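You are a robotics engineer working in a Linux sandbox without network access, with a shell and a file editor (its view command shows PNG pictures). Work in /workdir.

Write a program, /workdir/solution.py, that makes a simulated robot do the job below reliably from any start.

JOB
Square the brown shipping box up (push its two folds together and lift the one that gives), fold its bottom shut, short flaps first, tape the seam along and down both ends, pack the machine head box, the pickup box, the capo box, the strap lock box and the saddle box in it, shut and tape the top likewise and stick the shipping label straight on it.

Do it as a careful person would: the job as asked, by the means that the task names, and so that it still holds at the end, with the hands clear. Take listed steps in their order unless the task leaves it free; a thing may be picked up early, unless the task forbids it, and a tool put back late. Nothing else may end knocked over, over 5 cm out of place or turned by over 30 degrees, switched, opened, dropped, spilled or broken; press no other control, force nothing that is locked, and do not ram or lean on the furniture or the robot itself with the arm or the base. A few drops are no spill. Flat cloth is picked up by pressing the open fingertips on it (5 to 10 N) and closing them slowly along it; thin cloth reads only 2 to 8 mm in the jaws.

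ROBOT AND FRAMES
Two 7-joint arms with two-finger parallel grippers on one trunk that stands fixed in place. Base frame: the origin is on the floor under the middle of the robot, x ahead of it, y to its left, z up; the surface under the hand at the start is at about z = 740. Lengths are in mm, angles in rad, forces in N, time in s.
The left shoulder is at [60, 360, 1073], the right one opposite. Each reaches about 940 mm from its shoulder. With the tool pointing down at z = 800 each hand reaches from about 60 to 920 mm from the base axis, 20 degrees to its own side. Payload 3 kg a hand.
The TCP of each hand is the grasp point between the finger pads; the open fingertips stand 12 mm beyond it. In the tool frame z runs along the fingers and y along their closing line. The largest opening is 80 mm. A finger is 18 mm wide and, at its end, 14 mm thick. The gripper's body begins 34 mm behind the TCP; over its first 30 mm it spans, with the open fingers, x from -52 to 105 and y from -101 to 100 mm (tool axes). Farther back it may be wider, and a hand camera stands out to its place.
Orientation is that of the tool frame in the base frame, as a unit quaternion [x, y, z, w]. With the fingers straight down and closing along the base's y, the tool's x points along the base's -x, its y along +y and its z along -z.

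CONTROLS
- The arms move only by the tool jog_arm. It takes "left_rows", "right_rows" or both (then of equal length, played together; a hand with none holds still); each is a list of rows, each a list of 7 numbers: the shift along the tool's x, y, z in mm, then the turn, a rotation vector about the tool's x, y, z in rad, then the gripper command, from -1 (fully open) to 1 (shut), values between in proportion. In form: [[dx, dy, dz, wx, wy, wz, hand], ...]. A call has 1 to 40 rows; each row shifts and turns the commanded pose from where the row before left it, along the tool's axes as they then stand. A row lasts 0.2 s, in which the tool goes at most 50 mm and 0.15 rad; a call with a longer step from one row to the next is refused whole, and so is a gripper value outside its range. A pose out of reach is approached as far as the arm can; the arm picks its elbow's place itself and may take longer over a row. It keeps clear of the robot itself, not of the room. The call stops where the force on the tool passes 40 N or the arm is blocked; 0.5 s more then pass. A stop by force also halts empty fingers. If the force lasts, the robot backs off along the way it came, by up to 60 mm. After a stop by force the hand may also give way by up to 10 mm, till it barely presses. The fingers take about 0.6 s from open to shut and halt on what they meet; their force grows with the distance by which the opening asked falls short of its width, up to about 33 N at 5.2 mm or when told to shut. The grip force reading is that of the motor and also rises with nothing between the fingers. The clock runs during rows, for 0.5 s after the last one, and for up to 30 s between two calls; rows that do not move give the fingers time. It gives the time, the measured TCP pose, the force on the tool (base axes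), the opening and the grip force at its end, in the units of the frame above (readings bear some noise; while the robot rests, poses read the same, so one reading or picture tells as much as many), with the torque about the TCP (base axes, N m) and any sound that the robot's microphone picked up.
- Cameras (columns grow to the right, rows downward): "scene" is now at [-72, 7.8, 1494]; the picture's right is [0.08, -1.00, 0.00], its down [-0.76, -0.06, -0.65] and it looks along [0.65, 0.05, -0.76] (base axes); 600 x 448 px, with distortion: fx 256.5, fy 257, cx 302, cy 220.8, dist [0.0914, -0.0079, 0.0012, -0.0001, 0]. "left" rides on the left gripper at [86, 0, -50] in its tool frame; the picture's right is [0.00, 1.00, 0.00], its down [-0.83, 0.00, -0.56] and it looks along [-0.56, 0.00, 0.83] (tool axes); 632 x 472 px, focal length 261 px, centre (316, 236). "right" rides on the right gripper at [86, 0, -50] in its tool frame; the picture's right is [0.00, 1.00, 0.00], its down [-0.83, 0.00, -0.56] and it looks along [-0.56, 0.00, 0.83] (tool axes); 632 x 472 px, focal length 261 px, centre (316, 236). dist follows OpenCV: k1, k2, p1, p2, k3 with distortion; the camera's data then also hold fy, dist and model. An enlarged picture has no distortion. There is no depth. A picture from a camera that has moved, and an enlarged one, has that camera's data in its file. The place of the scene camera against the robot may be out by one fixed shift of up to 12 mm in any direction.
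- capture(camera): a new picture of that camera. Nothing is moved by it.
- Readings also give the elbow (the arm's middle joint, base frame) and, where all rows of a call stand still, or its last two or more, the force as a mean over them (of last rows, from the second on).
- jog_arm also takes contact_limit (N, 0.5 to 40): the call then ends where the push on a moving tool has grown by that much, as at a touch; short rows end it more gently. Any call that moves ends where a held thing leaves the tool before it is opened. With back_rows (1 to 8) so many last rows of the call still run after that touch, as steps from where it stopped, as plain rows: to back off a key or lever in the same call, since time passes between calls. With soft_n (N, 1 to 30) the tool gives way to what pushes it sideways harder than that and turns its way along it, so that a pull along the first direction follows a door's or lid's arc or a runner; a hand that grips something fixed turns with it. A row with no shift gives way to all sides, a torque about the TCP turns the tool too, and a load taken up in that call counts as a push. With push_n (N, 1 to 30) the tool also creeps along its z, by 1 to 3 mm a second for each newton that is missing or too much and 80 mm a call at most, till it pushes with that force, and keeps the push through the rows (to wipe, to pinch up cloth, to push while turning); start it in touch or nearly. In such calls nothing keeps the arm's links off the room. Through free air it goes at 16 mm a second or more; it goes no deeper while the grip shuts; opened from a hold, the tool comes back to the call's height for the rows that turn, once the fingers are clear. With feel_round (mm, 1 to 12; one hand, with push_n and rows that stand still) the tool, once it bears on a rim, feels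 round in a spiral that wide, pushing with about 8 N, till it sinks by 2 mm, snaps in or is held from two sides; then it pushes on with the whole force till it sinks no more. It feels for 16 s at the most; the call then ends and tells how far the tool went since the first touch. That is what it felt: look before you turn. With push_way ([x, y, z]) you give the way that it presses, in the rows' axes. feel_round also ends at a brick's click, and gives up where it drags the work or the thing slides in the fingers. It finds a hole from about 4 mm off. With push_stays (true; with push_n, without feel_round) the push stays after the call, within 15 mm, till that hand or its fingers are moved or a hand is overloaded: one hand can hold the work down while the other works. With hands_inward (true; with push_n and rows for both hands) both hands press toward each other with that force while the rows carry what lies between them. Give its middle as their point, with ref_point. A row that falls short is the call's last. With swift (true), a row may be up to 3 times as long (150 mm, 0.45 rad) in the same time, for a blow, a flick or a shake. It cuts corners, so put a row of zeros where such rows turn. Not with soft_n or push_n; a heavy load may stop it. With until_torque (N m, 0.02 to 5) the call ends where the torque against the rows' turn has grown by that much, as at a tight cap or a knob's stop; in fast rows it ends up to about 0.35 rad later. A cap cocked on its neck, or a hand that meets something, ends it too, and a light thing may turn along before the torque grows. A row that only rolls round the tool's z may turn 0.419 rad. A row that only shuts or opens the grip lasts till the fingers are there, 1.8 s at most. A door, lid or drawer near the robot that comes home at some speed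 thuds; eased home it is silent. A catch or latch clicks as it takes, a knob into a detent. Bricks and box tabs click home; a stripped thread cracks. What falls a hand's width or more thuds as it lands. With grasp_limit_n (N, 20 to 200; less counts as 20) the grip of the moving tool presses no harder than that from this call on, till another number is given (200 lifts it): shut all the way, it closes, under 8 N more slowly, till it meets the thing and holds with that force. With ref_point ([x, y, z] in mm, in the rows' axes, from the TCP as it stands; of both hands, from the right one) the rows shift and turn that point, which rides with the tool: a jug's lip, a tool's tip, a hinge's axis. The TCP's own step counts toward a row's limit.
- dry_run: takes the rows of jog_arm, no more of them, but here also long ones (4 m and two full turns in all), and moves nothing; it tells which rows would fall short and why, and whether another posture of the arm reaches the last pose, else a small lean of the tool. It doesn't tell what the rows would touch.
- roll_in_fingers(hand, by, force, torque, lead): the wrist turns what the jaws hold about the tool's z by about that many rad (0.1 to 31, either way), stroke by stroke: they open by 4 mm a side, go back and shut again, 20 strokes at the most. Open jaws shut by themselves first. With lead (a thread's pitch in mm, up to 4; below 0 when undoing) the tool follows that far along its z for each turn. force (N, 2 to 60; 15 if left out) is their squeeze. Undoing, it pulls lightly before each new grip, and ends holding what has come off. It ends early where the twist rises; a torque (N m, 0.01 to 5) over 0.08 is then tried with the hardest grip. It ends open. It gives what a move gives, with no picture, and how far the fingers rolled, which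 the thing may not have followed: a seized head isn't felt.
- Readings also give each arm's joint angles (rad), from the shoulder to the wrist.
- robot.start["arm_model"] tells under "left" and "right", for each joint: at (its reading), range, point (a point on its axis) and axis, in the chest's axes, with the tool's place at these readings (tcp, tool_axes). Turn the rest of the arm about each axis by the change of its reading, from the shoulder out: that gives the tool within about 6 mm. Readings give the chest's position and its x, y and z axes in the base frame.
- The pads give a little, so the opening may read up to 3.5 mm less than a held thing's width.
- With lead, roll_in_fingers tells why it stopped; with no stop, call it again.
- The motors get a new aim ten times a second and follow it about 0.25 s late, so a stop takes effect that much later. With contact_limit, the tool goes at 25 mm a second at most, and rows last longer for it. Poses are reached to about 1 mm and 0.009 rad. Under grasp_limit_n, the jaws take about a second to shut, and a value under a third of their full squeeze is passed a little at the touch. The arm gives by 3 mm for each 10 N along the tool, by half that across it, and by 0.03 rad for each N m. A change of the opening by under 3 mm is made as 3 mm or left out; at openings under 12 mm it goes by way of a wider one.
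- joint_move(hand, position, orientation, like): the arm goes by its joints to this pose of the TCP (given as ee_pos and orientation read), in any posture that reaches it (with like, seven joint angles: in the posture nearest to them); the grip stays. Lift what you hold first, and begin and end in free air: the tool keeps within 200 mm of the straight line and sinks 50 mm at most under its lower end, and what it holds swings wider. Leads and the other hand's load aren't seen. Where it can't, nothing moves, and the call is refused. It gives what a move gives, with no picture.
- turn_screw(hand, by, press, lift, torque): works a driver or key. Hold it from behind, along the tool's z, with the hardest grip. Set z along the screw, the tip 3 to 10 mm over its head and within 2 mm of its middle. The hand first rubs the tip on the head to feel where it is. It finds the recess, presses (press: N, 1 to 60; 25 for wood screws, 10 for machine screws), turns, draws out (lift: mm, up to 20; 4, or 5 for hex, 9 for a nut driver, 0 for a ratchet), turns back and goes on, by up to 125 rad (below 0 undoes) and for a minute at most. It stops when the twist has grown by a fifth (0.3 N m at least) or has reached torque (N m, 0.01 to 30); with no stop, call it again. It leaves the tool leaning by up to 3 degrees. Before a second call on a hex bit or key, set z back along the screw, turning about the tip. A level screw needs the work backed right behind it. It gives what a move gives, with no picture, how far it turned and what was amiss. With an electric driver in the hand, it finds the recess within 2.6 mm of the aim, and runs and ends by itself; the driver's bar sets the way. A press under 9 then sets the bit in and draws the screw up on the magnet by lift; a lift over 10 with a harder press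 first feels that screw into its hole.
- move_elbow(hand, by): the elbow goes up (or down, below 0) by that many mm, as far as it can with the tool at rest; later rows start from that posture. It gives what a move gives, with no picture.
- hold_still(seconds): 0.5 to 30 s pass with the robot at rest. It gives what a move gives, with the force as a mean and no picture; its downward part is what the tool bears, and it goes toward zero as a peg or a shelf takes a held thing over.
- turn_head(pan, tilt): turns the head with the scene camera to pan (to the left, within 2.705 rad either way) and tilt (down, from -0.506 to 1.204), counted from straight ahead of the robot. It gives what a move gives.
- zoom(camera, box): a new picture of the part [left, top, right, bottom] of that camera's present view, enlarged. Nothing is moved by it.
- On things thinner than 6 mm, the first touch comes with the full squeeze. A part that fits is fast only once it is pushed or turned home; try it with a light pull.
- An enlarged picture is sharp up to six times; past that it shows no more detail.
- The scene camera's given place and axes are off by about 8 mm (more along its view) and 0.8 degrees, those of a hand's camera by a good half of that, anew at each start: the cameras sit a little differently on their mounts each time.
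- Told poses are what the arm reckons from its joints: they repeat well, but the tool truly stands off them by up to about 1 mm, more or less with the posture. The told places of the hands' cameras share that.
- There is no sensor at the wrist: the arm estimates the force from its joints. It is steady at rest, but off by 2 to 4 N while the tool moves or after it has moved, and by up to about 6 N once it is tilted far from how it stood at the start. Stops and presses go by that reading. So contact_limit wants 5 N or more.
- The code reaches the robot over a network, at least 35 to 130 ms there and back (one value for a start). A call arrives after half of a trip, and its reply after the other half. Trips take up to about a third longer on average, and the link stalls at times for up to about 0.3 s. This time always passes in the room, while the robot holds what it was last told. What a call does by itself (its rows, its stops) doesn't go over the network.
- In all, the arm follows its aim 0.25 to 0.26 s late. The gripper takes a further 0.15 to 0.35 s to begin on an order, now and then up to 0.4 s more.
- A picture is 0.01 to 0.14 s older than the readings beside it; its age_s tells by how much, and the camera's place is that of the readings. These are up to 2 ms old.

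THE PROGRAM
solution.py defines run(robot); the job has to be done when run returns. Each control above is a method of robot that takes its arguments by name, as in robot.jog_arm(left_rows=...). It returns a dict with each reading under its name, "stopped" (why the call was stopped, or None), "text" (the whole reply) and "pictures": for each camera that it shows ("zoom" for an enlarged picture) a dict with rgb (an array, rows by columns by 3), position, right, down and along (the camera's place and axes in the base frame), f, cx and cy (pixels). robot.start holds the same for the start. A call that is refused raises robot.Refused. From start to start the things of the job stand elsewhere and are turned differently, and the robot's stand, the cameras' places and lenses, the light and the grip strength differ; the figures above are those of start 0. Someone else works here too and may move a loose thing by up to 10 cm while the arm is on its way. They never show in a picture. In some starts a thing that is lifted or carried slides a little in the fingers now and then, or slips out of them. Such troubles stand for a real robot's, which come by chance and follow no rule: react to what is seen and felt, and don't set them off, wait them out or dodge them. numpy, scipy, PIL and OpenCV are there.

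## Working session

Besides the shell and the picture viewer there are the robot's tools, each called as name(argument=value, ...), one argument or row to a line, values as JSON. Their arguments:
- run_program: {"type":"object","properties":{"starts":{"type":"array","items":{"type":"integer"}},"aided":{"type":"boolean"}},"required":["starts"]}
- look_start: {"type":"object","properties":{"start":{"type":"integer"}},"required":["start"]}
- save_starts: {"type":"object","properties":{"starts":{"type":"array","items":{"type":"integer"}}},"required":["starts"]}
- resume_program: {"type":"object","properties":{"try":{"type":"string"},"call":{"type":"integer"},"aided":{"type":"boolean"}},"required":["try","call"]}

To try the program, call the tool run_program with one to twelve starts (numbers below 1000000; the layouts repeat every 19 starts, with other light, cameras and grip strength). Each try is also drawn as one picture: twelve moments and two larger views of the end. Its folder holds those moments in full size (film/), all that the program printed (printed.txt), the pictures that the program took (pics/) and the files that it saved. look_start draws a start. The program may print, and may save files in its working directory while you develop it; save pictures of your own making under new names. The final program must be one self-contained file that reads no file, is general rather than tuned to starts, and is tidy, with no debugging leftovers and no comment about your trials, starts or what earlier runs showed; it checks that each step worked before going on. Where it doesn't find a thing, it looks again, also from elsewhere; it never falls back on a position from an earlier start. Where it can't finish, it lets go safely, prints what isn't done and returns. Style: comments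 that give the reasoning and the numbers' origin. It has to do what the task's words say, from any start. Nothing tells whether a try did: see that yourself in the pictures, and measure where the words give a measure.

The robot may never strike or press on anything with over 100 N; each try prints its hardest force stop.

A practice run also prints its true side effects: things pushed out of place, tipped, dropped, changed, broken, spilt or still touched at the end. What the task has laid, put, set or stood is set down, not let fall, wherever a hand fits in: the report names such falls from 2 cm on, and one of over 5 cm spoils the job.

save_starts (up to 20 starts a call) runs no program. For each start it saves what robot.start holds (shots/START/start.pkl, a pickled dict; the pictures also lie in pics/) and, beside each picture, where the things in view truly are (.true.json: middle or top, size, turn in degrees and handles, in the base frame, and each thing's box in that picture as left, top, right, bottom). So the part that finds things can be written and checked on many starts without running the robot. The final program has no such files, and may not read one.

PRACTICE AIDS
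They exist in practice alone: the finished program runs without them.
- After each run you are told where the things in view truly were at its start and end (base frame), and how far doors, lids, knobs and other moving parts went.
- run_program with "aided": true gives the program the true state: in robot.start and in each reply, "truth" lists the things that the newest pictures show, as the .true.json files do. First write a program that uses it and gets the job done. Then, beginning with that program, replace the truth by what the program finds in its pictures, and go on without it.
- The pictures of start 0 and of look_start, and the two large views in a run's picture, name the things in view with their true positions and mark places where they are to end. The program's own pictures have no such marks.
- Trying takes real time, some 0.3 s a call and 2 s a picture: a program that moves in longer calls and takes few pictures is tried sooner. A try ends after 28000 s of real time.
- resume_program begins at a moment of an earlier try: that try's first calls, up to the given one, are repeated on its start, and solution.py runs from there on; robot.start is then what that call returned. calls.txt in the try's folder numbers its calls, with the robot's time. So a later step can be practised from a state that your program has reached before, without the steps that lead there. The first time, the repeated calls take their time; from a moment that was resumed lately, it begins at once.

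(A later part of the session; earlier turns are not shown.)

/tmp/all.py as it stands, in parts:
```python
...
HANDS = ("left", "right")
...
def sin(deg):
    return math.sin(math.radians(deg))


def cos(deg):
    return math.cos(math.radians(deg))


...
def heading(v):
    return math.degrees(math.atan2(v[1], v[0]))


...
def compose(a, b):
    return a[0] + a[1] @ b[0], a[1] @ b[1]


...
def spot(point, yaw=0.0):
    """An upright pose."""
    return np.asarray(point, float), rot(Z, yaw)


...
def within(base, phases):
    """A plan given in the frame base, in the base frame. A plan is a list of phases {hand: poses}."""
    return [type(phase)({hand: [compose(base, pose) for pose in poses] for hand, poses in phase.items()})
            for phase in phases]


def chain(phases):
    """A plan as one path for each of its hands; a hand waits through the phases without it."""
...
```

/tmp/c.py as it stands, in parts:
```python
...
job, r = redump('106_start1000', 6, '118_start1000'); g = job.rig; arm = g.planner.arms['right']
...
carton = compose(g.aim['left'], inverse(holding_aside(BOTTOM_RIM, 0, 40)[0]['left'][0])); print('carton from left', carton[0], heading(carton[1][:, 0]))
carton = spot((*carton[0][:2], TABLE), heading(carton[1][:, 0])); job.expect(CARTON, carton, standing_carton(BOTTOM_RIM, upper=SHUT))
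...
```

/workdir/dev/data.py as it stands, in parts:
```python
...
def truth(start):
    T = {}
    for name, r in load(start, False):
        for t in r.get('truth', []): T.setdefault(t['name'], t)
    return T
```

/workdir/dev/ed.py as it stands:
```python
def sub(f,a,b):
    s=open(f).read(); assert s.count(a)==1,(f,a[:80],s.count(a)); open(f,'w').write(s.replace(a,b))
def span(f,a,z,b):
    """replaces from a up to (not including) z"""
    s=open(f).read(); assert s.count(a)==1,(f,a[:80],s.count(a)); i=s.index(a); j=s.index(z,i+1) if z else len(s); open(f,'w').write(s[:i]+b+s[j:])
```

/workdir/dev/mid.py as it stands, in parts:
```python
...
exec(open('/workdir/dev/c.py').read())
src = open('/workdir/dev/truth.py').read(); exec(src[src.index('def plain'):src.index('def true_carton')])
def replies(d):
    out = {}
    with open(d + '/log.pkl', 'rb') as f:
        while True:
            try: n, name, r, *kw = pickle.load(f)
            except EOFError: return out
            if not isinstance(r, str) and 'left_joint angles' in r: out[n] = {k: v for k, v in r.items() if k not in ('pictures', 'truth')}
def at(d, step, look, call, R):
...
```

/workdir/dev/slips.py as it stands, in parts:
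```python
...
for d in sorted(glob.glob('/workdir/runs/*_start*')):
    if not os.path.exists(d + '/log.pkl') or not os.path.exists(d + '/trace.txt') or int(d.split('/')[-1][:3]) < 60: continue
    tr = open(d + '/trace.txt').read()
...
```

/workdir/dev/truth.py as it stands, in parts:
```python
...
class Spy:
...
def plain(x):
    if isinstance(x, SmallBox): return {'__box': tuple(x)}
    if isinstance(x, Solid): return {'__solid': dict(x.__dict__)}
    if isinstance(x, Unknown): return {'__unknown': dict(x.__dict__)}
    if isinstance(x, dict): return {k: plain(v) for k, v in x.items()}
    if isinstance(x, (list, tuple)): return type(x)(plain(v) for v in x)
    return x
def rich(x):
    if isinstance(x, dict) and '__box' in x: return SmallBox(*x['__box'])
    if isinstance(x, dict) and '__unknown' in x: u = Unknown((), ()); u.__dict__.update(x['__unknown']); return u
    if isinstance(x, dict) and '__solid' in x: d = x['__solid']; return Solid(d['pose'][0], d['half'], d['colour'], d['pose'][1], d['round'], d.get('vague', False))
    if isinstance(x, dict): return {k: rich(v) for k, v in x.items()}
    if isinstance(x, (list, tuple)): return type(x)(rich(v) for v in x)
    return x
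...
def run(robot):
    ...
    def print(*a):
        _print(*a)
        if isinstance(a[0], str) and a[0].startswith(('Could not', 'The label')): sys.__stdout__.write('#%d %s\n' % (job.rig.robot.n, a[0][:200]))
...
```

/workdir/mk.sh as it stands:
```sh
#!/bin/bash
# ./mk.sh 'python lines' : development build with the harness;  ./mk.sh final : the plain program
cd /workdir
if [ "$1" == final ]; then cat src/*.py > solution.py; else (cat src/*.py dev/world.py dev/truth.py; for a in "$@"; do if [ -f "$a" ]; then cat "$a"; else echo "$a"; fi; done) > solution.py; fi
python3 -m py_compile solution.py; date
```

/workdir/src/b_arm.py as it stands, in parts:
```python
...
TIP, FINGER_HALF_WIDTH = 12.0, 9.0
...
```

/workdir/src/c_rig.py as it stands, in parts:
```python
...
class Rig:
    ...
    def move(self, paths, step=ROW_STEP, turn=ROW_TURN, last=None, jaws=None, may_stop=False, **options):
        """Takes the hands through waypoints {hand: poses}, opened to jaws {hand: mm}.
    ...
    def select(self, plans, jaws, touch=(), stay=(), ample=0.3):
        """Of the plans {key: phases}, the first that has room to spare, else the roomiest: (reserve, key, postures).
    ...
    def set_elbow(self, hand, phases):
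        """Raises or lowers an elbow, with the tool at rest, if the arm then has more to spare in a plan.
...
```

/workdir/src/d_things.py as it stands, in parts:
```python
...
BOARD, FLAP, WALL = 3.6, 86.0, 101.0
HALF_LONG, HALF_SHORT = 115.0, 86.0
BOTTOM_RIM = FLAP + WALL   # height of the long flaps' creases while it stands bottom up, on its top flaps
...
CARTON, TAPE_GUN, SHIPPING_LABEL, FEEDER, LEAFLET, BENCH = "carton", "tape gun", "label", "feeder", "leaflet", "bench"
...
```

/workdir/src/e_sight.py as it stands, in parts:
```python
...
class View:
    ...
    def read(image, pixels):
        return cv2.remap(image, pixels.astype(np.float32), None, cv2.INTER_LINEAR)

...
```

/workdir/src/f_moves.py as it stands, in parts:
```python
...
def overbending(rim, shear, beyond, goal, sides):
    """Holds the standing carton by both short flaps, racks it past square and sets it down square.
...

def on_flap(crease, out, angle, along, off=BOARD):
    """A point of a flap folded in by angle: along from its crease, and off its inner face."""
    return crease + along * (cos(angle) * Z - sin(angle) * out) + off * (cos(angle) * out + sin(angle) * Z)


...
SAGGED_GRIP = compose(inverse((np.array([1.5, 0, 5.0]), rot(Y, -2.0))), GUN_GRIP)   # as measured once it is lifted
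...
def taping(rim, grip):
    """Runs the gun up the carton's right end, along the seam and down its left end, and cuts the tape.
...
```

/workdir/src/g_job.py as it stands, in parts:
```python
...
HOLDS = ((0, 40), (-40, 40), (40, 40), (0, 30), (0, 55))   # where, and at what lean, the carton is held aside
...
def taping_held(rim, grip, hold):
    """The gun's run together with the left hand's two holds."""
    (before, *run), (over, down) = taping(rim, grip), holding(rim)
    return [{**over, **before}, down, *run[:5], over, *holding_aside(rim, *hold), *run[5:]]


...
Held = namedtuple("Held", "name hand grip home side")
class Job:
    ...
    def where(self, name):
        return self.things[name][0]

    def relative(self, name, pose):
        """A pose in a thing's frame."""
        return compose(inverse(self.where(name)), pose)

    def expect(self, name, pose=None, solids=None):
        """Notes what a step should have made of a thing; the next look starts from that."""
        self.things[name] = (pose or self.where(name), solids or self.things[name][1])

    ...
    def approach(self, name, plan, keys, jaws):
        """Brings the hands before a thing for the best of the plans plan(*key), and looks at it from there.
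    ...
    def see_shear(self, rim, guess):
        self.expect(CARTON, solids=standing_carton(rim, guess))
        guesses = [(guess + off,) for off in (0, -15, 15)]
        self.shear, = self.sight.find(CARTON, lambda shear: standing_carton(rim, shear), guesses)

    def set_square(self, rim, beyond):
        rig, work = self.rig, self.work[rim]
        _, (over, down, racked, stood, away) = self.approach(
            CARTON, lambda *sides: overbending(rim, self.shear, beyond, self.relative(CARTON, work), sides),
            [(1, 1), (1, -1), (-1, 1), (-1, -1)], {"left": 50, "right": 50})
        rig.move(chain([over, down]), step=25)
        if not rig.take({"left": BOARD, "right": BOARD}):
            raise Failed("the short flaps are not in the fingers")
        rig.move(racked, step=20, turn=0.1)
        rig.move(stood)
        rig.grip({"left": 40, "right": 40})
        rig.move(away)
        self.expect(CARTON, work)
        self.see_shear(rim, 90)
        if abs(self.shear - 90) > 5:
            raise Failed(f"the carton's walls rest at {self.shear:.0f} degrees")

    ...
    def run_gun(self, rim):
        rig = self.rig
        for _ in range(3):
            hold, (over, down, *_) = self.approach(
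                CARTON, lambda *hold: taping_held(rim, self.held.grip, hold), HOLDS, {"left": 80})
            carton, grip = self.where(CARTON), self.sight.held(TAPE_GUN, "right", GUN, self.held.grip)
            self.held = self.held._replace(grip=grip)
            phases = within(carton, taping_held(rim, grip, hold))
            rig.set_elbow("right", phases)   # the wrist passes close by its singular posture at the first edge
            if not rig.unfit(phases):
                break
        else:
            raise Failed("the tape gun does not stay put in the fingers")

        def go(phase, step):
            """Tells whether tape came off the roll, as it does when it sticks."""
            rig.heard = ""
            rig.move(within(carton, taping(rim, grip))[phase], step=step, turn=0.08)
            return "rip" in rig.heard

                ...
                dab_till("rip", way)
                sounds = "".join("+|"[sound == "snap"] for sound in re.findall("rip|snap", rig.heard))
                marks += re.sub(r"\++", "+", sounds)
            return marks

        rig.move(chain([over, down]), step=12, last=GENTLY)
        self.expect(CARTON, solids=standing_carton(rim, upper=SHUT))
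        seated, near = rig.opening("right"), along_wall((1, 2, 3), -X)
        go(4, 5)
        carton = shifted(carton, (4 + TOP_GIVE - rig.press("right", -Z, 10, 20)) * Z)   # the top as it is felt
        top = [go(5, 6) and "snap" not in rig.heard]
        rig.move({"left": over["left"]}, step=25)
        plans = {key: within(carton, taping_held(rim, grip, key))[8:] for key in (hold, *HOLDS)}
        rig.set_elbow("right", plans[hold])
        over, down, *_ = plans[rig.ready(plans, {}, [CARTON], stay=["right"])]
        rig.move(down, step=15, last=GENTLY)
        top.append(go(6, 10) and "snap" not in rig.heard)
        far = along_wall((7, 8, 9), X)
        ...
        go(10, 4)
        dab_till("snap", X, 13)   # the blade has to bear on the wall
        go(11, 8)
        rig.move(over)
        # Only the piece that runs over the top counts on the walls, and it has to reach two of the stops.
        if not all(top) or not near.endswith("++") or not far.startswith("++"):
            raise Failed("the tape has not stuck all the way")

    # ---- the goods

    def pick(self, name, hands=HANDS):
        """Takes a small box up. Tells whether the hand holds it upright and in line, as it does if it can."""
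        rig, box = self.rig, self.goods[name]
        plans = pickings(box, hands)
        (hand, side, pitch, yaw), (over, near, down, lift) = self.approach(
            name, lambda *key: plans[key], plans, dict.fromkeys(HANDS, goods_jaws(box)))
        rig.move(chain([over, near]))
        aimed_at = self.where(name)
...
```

```bash
cd /workdir && PYTHONPATH=dev python3 - <<'EOF'
from ed import *
sub('src/g_job.py', '''        go(4, 5)
''', '''        self.round_edge(within(carton, taping(rim, grip))[4:])
''')
sub('src/g_job.py', '''            rig.set_elbow("right", phases)   # the wrist passes close by its singular posture at the first edge
''', '''            rig.set_elbow("right", phases)
''')
sub('src/g_job.py', '''    # ---- the goods
''', '''    def round_edge(self, phases):
        """Takes the gun round the first edge, which is the first of the phases that are left of its run.

        There the wrist passes close by its singular posture, and on the wrong side of that it ends at a limit.
        The controller lets the elbow creep up towards that side, so it is set anew before each leg.
        """
        legs = [{"right": [pose]} for pose in phases[0]["right"]]
        for k, leg in enumerate(legs):
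            self.rig.set_elbow("right", legs[k:] + phases[1:])
            self.rig.move(leg, step=5, turn=0.08)

    # ---- the goods
''')
sub('src/g_job.py', '''        rig, work = self.rig, self.work[rim]
        _, (over, down, racked, stood, away) = self.approach(
            CARTON, lambda *sides: overbending(rim, self.shear, beyond, self.relative(CARTON, work), sides),
            [(1, 1), (1, -1), (-1, 1), (-1, -1)], {"left": 50, "right": 50})
        rig.move(chain([over, down]), step=25)
''', '''        rig, work = self.rig, self.work[rim]
        self.see_shear(rim, self.shear)   # a try that was cut short may have racked it
        _, (over, down, racked, stood, away) = self.approach(
            CARTON, lambda *sides: overbending(rim, self.shear, beyond, self.relative(CARTON, work), sides),
            [(1, 1), (1, -1), (-1, 1), (-1, -1)], dict.fromkeys(HANDS, overbending_jaws(self.shear)))
        rig.move(over)
        rig.move(down, contact_limit=15)
''')
sub('src/f_moves.py', '''def on_flap(crease, out, angle, along, off=BOARD):''', '''def overbending_jaws(shear):
    """In a narrow carton a long flap stands close beside each short one. The finger between, 14 thick, keeps 7 off."""
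    beside = (HALF_SHORT - FINGER_HALF_WIDTH) * sin(shear) / max(cos(shear), 0.5) - BOARD
    return float(np.clip(2 * (beside - 21), 20, 50))


def on_flap(crease, out, angle, along, off=BOARD):''')
sub('dev/truth.py', '''    if isinstance(x, Solid): return {'__solid\'''', '''    if isinstance(x, Held): return {'__held': plain(tuple(x))}
    if isinstance(x, Solid): return {'__solid\'''')
sub('dev/truth.py', '''    if isinstance(x, dict) and '__unknown' in x''', '''    if isinstance(x, dict) and '__held' in x: return Held(*rich(x['__held']))
    if isinstance(x, dict) and '__unknown' in x''')
EOF
sed -n '/    def move(self/,/    def grip(/p' src/c_rig.py
cat > /tmp/a.py <<'EOF'
exec(open('/workdir/dev/mid.py').read())
np.set_printoptions(precision=2, suppress=True, linewidth=220)
import re
print([round(overbending_jaws(s)) for s in (15, 23, 27, 30, 35, 40, 90, 110, 134)])
for d in ('/workdir/runs/120_start115', '/workdir/runs/123_start1019', '/workdir/runs/123_start1018', '/workdir/runs/120_start117'):
    tr = open(d + '/trace.txt').read(); R = replies(d)
    look = int(re.findall(r'held #(\d+)', tr)[0]); job = at(d, 6, look, look, R); g = job.rig; carton = job.where(CARTON); w = job.work[BOTTOM_RIM]
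    print(d[-9:], carton[0][:2], '%.1f' % heading(carton[1][:, 0]), 'work', w[0][:2], '%.1f' % heading(w[1][:, 0]), end=' : ', flush=True)
    for turn in (-5, -4, -3, -2, -1, 0, 1, 2, 3, 4):
        pose = compose(carton, spot((0, 0, 0), turn)); job.expect(CARTON, pose)
        sp = g.select({k: within(pose, taping_held(BOTTOM_RIM, SAGGED_GRIP, k)) for k in HOLDS[:2]}, {'left': 80}, [CARTON])[0]
        print('%d:%.1f' % (turn, sp), end=' ', flush=True)
    print()
EOF
time python3 /tmp/a.py
```

```text
    def move(self, paths, step=ROW_STEP, turn=ROW_TURN, last=None, jaws=None, may_stop=False, **options):
        """Takes the hands through waypoints {hand: poses}, opened to jaws {hand: mm}.

        step and turn are the most for one row, which lasts 0.2 s; last is the step on the last leg.
        """
        self.jaws.update(jaws or {})
        dense, _ = densify({hand: [self.aim[hand]] + p for hand, p in paths.items()}, step, turn, last)
        rows = {}
        for hand, poses in dense.items():
            self.planner.guard(hand, self.joints()[hand], poses)
            grip = float(np.clip(1 - self.jaws[hand] / 40, -1, 1))
            rows[hand] = [[*map(float, a[1].T @ (b[0] - a[0])), *map(float, turn_between(a[1], b[1])), grip]
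                          for a, b in zip([self.aim[hand]] + poses, poses)]
        stopped = self.play(rows, **options)
        for hand, poses in dense.items():
            off = np.linalg.norm(poses[-1][0] - self.pose(hand)[0])
            askew = np.linalg.norm(turn_between(poses[-1][1], self.pose(hand)[1]))
            if not stopped and (off > 20 or askew > 0.15):   # more than the arm gives under 40 N
                stopped = f"the {hand} hand fell short by {off:.0f} mm and {askew:.2f} rad"
        for hand, poses in dense.items():
            self.aim[hand] = self.pose(hand) if stopped else poses[-1]
            self.planner.arms[hand].opening = self.opening(hand)
        if stopped and not may_stop:
            raise Failed(stopped)
        return stopped

    def grip(self, jaws, **options):
[20, 20, 29, 40, 50, 50, 50, 50, 50]Traceback (most recent call last):
  File "/tmp/a.py", line 7, in <module>
    look = int(re.findall(r'held #(\d+)', tr)[0]); job = at(d, 6, look, look, R); g = job.rig; carton = job.where(CARTON); w = job.work[BOTTOM_RIM]
                                                         ~~^^^^^^^^^^^^^^^^^^^^^
  File "<string>", line 16, in at
KeyError: 223

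real	0m0.766s
user	0m0.612s
sys	0m0.112s
```

```bash
cd /workdir && ./mk.sh final && wc -l solution.py && awk 'length>120' solution.py | head && diff <(cat old/src_121/*.py) <(cat src/*.py)
```

```text
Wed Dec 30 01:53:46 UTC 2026
2467 solution.py
1463a1464,1469
> def overbending_jaws(shear):
>     """In a narrow carton a long flap stands close beside each short one. The finger between, 14 thick, keeps 7 off."""
>     beside = (HALF_SHORT - FINGER_HALF_WIDTH) * sin(shear) / max(cos(shear), 0.5) - BOARD
>     return float(np.clip(2 * (beside - 21), 20, 50))
> 
> 
2021a2028
>         self.see_shear(rim, self.shear)   # a try that was cut short may have racked it
2024,2025c2031,2033
<             [(1, 1), (1, -1), (-1, 1), (-1, -1)], {"left": 50, "right": 50})
<         rig.move(chain([over, down]), step=25)
---
>             [(1, 1), (1, -1), (-1, 1), (-1, -1)], dict.fromkeys(HANDS, overbending_jaws(self.shear)))
>         rig.move(over)
>         rig.move(down, contact_limit=15)
2172c2180
<             rig.set_elbow("right", phases)   # the wrist passes close by its singular posture at the first edge
---
>             rig.set_elbow("right", phases)
2205c2213
<         go(4, 5)
---
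>         self.round_edge(within(carton, taping(rim, grip))[4:])
2222a2231,2241
> 
>     def round_edge(self, phases):
>         """Takes the gun round the first edge, which is the first of the phases that are left of its run.
> 
>         There the wrist passes close by its singular posture, and on the wrong side of that it ends at a limit.
>         The controller lets the elbow creep up towards that side, so it is set anew before each leg.
>         """
>         legs = [{"right": [pose]} for pose in phases[0]["right"]]
>         for k, leg in enumerate(legs):
>             self.rig.set_elbow("right", legs[k:] + phases[1:])
>             self.rig.move(leg, step=5, turn=0.08)
```

```bash
cd /workdir && (timeout 500 python3 dev/smoke.py 6 > /tmp/s1.txt 2>&1 & timeout 550 python3 dev/smoke.py 0 full > /tmp/s2.txt 2>&1; wait); tail -n 8 /tmp/s1.txt | cut -c1-200; echo ----; tail -n 8 /tmp/s2.txt | cut -c1-200
```

```text
smoke ended
----
smoke ended
```

```bash
cd /workdir && sed -n 2005,2045p solution.py && echo ... && sed -n 2160,2245p solution.py
```

```text
    def stand_bottom_up(self):
        rig = self.rig
        keys = [(nearer, pitch, yaw, side) for nearer in (0, 70) for pitch in (20, 30)
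                for yaw, side in ((0, 1), (0, -1), (20, 1), (-20, -1))]
        (nearer, *_), (before, grasp, turned, stood, away) = self.approach(
            CARTON, lambda *key: standing_up(self.shear, *key), keys, {"right": 60})
        rig.move(chain([before, grasp]), step=25)
        if not rig.take({"right": BOARD}):
            raise Failed("the flap is not in the fingers")
        rig.move(turned, step=20, turn=0.08)
        rig.move(stood, step=5)
        rig.grip({"right": 30})
        rig.move(away)
        self.expect(CARTON, compose(self.where(CARTON), spot((HALF_LONG + HALF_SHORT * cos(self.shear), -nearer, 0))))
        self.see_shear(BOTTOM_RIM, self.shear)

    def see_shear(self, rim, guess):
        self.expect(CARTON, solids=standing_carton(rim, guess))
        guesses = [(guess + off,) for off in (0, -15, 15)]
        self.shear, = self.sight.find(CARTON, lambda shear: standing_carton(rim, shear), guesses)

    def set_square(self, rim, beyond):
        rig, work = self.rig, self.work[rim]
        self.see_shear(rim, self.shear)   # a try that was cut short may have racked it
        _, (over, down, racked, stood, away) = self.approach(
            CARTON, lambda *sides: overbending(rim, self.shear, beyond, self.relative(CARTON, work), sides),
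            [(1, 1), (1, -1), (-1, 1), (-1, -1)], dict.fromkeys(HANDS, overbending_jaws(self.shear)))
        rig.move(over)
        rig.move(down, contact_limit=15)
        if not rig.take({"left": BOARD, "right": BOARD}):
            raise Failed("the short flaps are not in the fingers")
        rig.move(racked, step=20, turn=0.1)
        rig.move(stood)
        rig.grip({"left": 40, "right": 40})
        rig.move(away)
        self.expect(CARTON, work)
        self.see_shear(rim, 90)
        if abs(self.shear - 90) > 5:
            raise Failed(f"the carton's walls rest at {self.shear:.0f} degrees")

    def fold_flaps(self, rim):
...
        """Tapes the upper end and puts the gun back. A tape that has stuck is not laid again on a second try."""
        if rim not in self.taped or TAPE_GUN in self.dropped:
            self.take_gun()
        if rim not in self.taped:
            self.run_gun(rim)
            self.taped.add(rim)
        if self.held:
            self.put_gun_back()
        if self.see_long_flaps(rim, SHUT) < 80:
            self.taped.remove(rim)
            raise Failed("the tape does not hold the flaps down")

    def run_gun(self, rim):
        rig = self.rig
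        for _ in range(3):
            hold, (over, down, *_) = self.approach(
                CARTON, lambda *hold: taping_held(rim, self.held.grip, hold), HOLDS, {"left": 80})
            carton, grip = self.where(CARTON), self.sight.held(TAPE_GUN, "right", GUN, self.held.grip)
            self.held = self.held._replace(grip=grip)
            phases = within(carton, taping_held(rim, grip, hold))
            rig.set_elbow("right", phases)
            if not rig.unfit(phases):
                break
        else:
            raise Failed("the tape gun does not stay put in the fingers")

        def go(phase, step):
            """Tells whether tape came off the roll, as it does when it sticks."""
            rig.heard = ""
            rig.move(within(carton, taping(rim, grip))[phase], step=step, turn=0.08)
            return "rip" in rig.heard

        def dab_till(sound, way, most=8):
            """Weak jaws are prised open by a steady push on the roller; they do bear a short one."""
            stop, way = rig.aim["right"], carton[1] @ way
            for deeper in range(3, most + 1, 5):
                if sound not in rig.heard:
                    rig.move({"right": [shifted(stop, by * way) for by in (-10, -10, deeper, deeper)]}, step=14)
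            return sound in rig.heard

        def along_wall(phases, way):
            """What was heard at each stop, with a "+" where the tape took and a "|" where it snapped."""
            marks = ""
            for phase in phases:
                go(phase, 5)
                dab_till("rip", way)
                sounds = "".join("+|"[sound == "snap"] for sound in re.findall("rip|snap", rig.heard))
                marks += re.sub(r"\++", "+", sounds)
            return marks

        rig.move(chain([over, down]), step=12, last=GENTLY)
        self.expect(CARTON, solids=standing_carton(rim, upper=SHUT))
        seated, near = rig.opening("right"), along_wall((1, 2, 3), -X)
        self.round_edge(within(carton, taping(rim, grip))[4:])
        carton = shifted(carton, (4 + TOP_GIVE - rig.press("right", -Z, 10, 20)) * Z)   # the top as it is felt
        top = [go(5, 6) and "snap" not in rig.heard]
        rig.move({"left": over["left"]}, step=25)
        plans = {key: within(carton, taping_held(rim, grip, key))[8:] for key in (hold, *HOLDS)}
        rig.set_elbow("right", plans[hold])
        over, down, *_ = plans[rig.ready(plans, {}, [CARTON], stay=["right"])]
        rig.move(down, step=15, last=GENTLY)
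        top.append(go(6, 10) and "snap" not in rig.heard)
        far = along_wall((7, 8, 9), X)
        grip = (grip[0], rot(Z, PRISING * max(0, rig.opening("right") - seated)) @ grip[1])
        go(10, 4)
        dab_till("snap", X, 13)   # the blade has to bear on the wall
        go(11, 8)
        rig.move(over)
        # Only the piece that runs over the top counts on the walls, and it has to reach two of the stops.
        if not all(top) or not near.endswith("++") or not far.startswith("++"):
            raise Failed("the tape has not stuck all the way")

    def round_edge(self, phases):
        """Takes the gun round the first edge, which is the first of the phases that are left of its run.

        There the wrist passes close by its singular posture, and on the wrong side of that it ends at a limit.
        The controller lets the elbow creep up towards that side, so it is set anew before each leg.
        """
        legs = [{"right": [pose]} for pose in phases[0]["right"]]
        for k, leg in enumerate(legs):
            self.rig.set_elbow("right", legs[k:] + phases[1:])
            self.rig.move(leg, step=5, turn=0.08)

    # ---- the goods

    def pick(self, name, hands=HANDS):
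```

```bash
cd /workdir && cp solution.py old/solution_124.py && rm -rf old/src_124 && cp -r src old/src_124 && grep -n "truth\|UNTIL\|dump" solution.py | head; df -h /workdir | tail -1
```

```text
/dev/vda        252G   24G   58G  29% /
```

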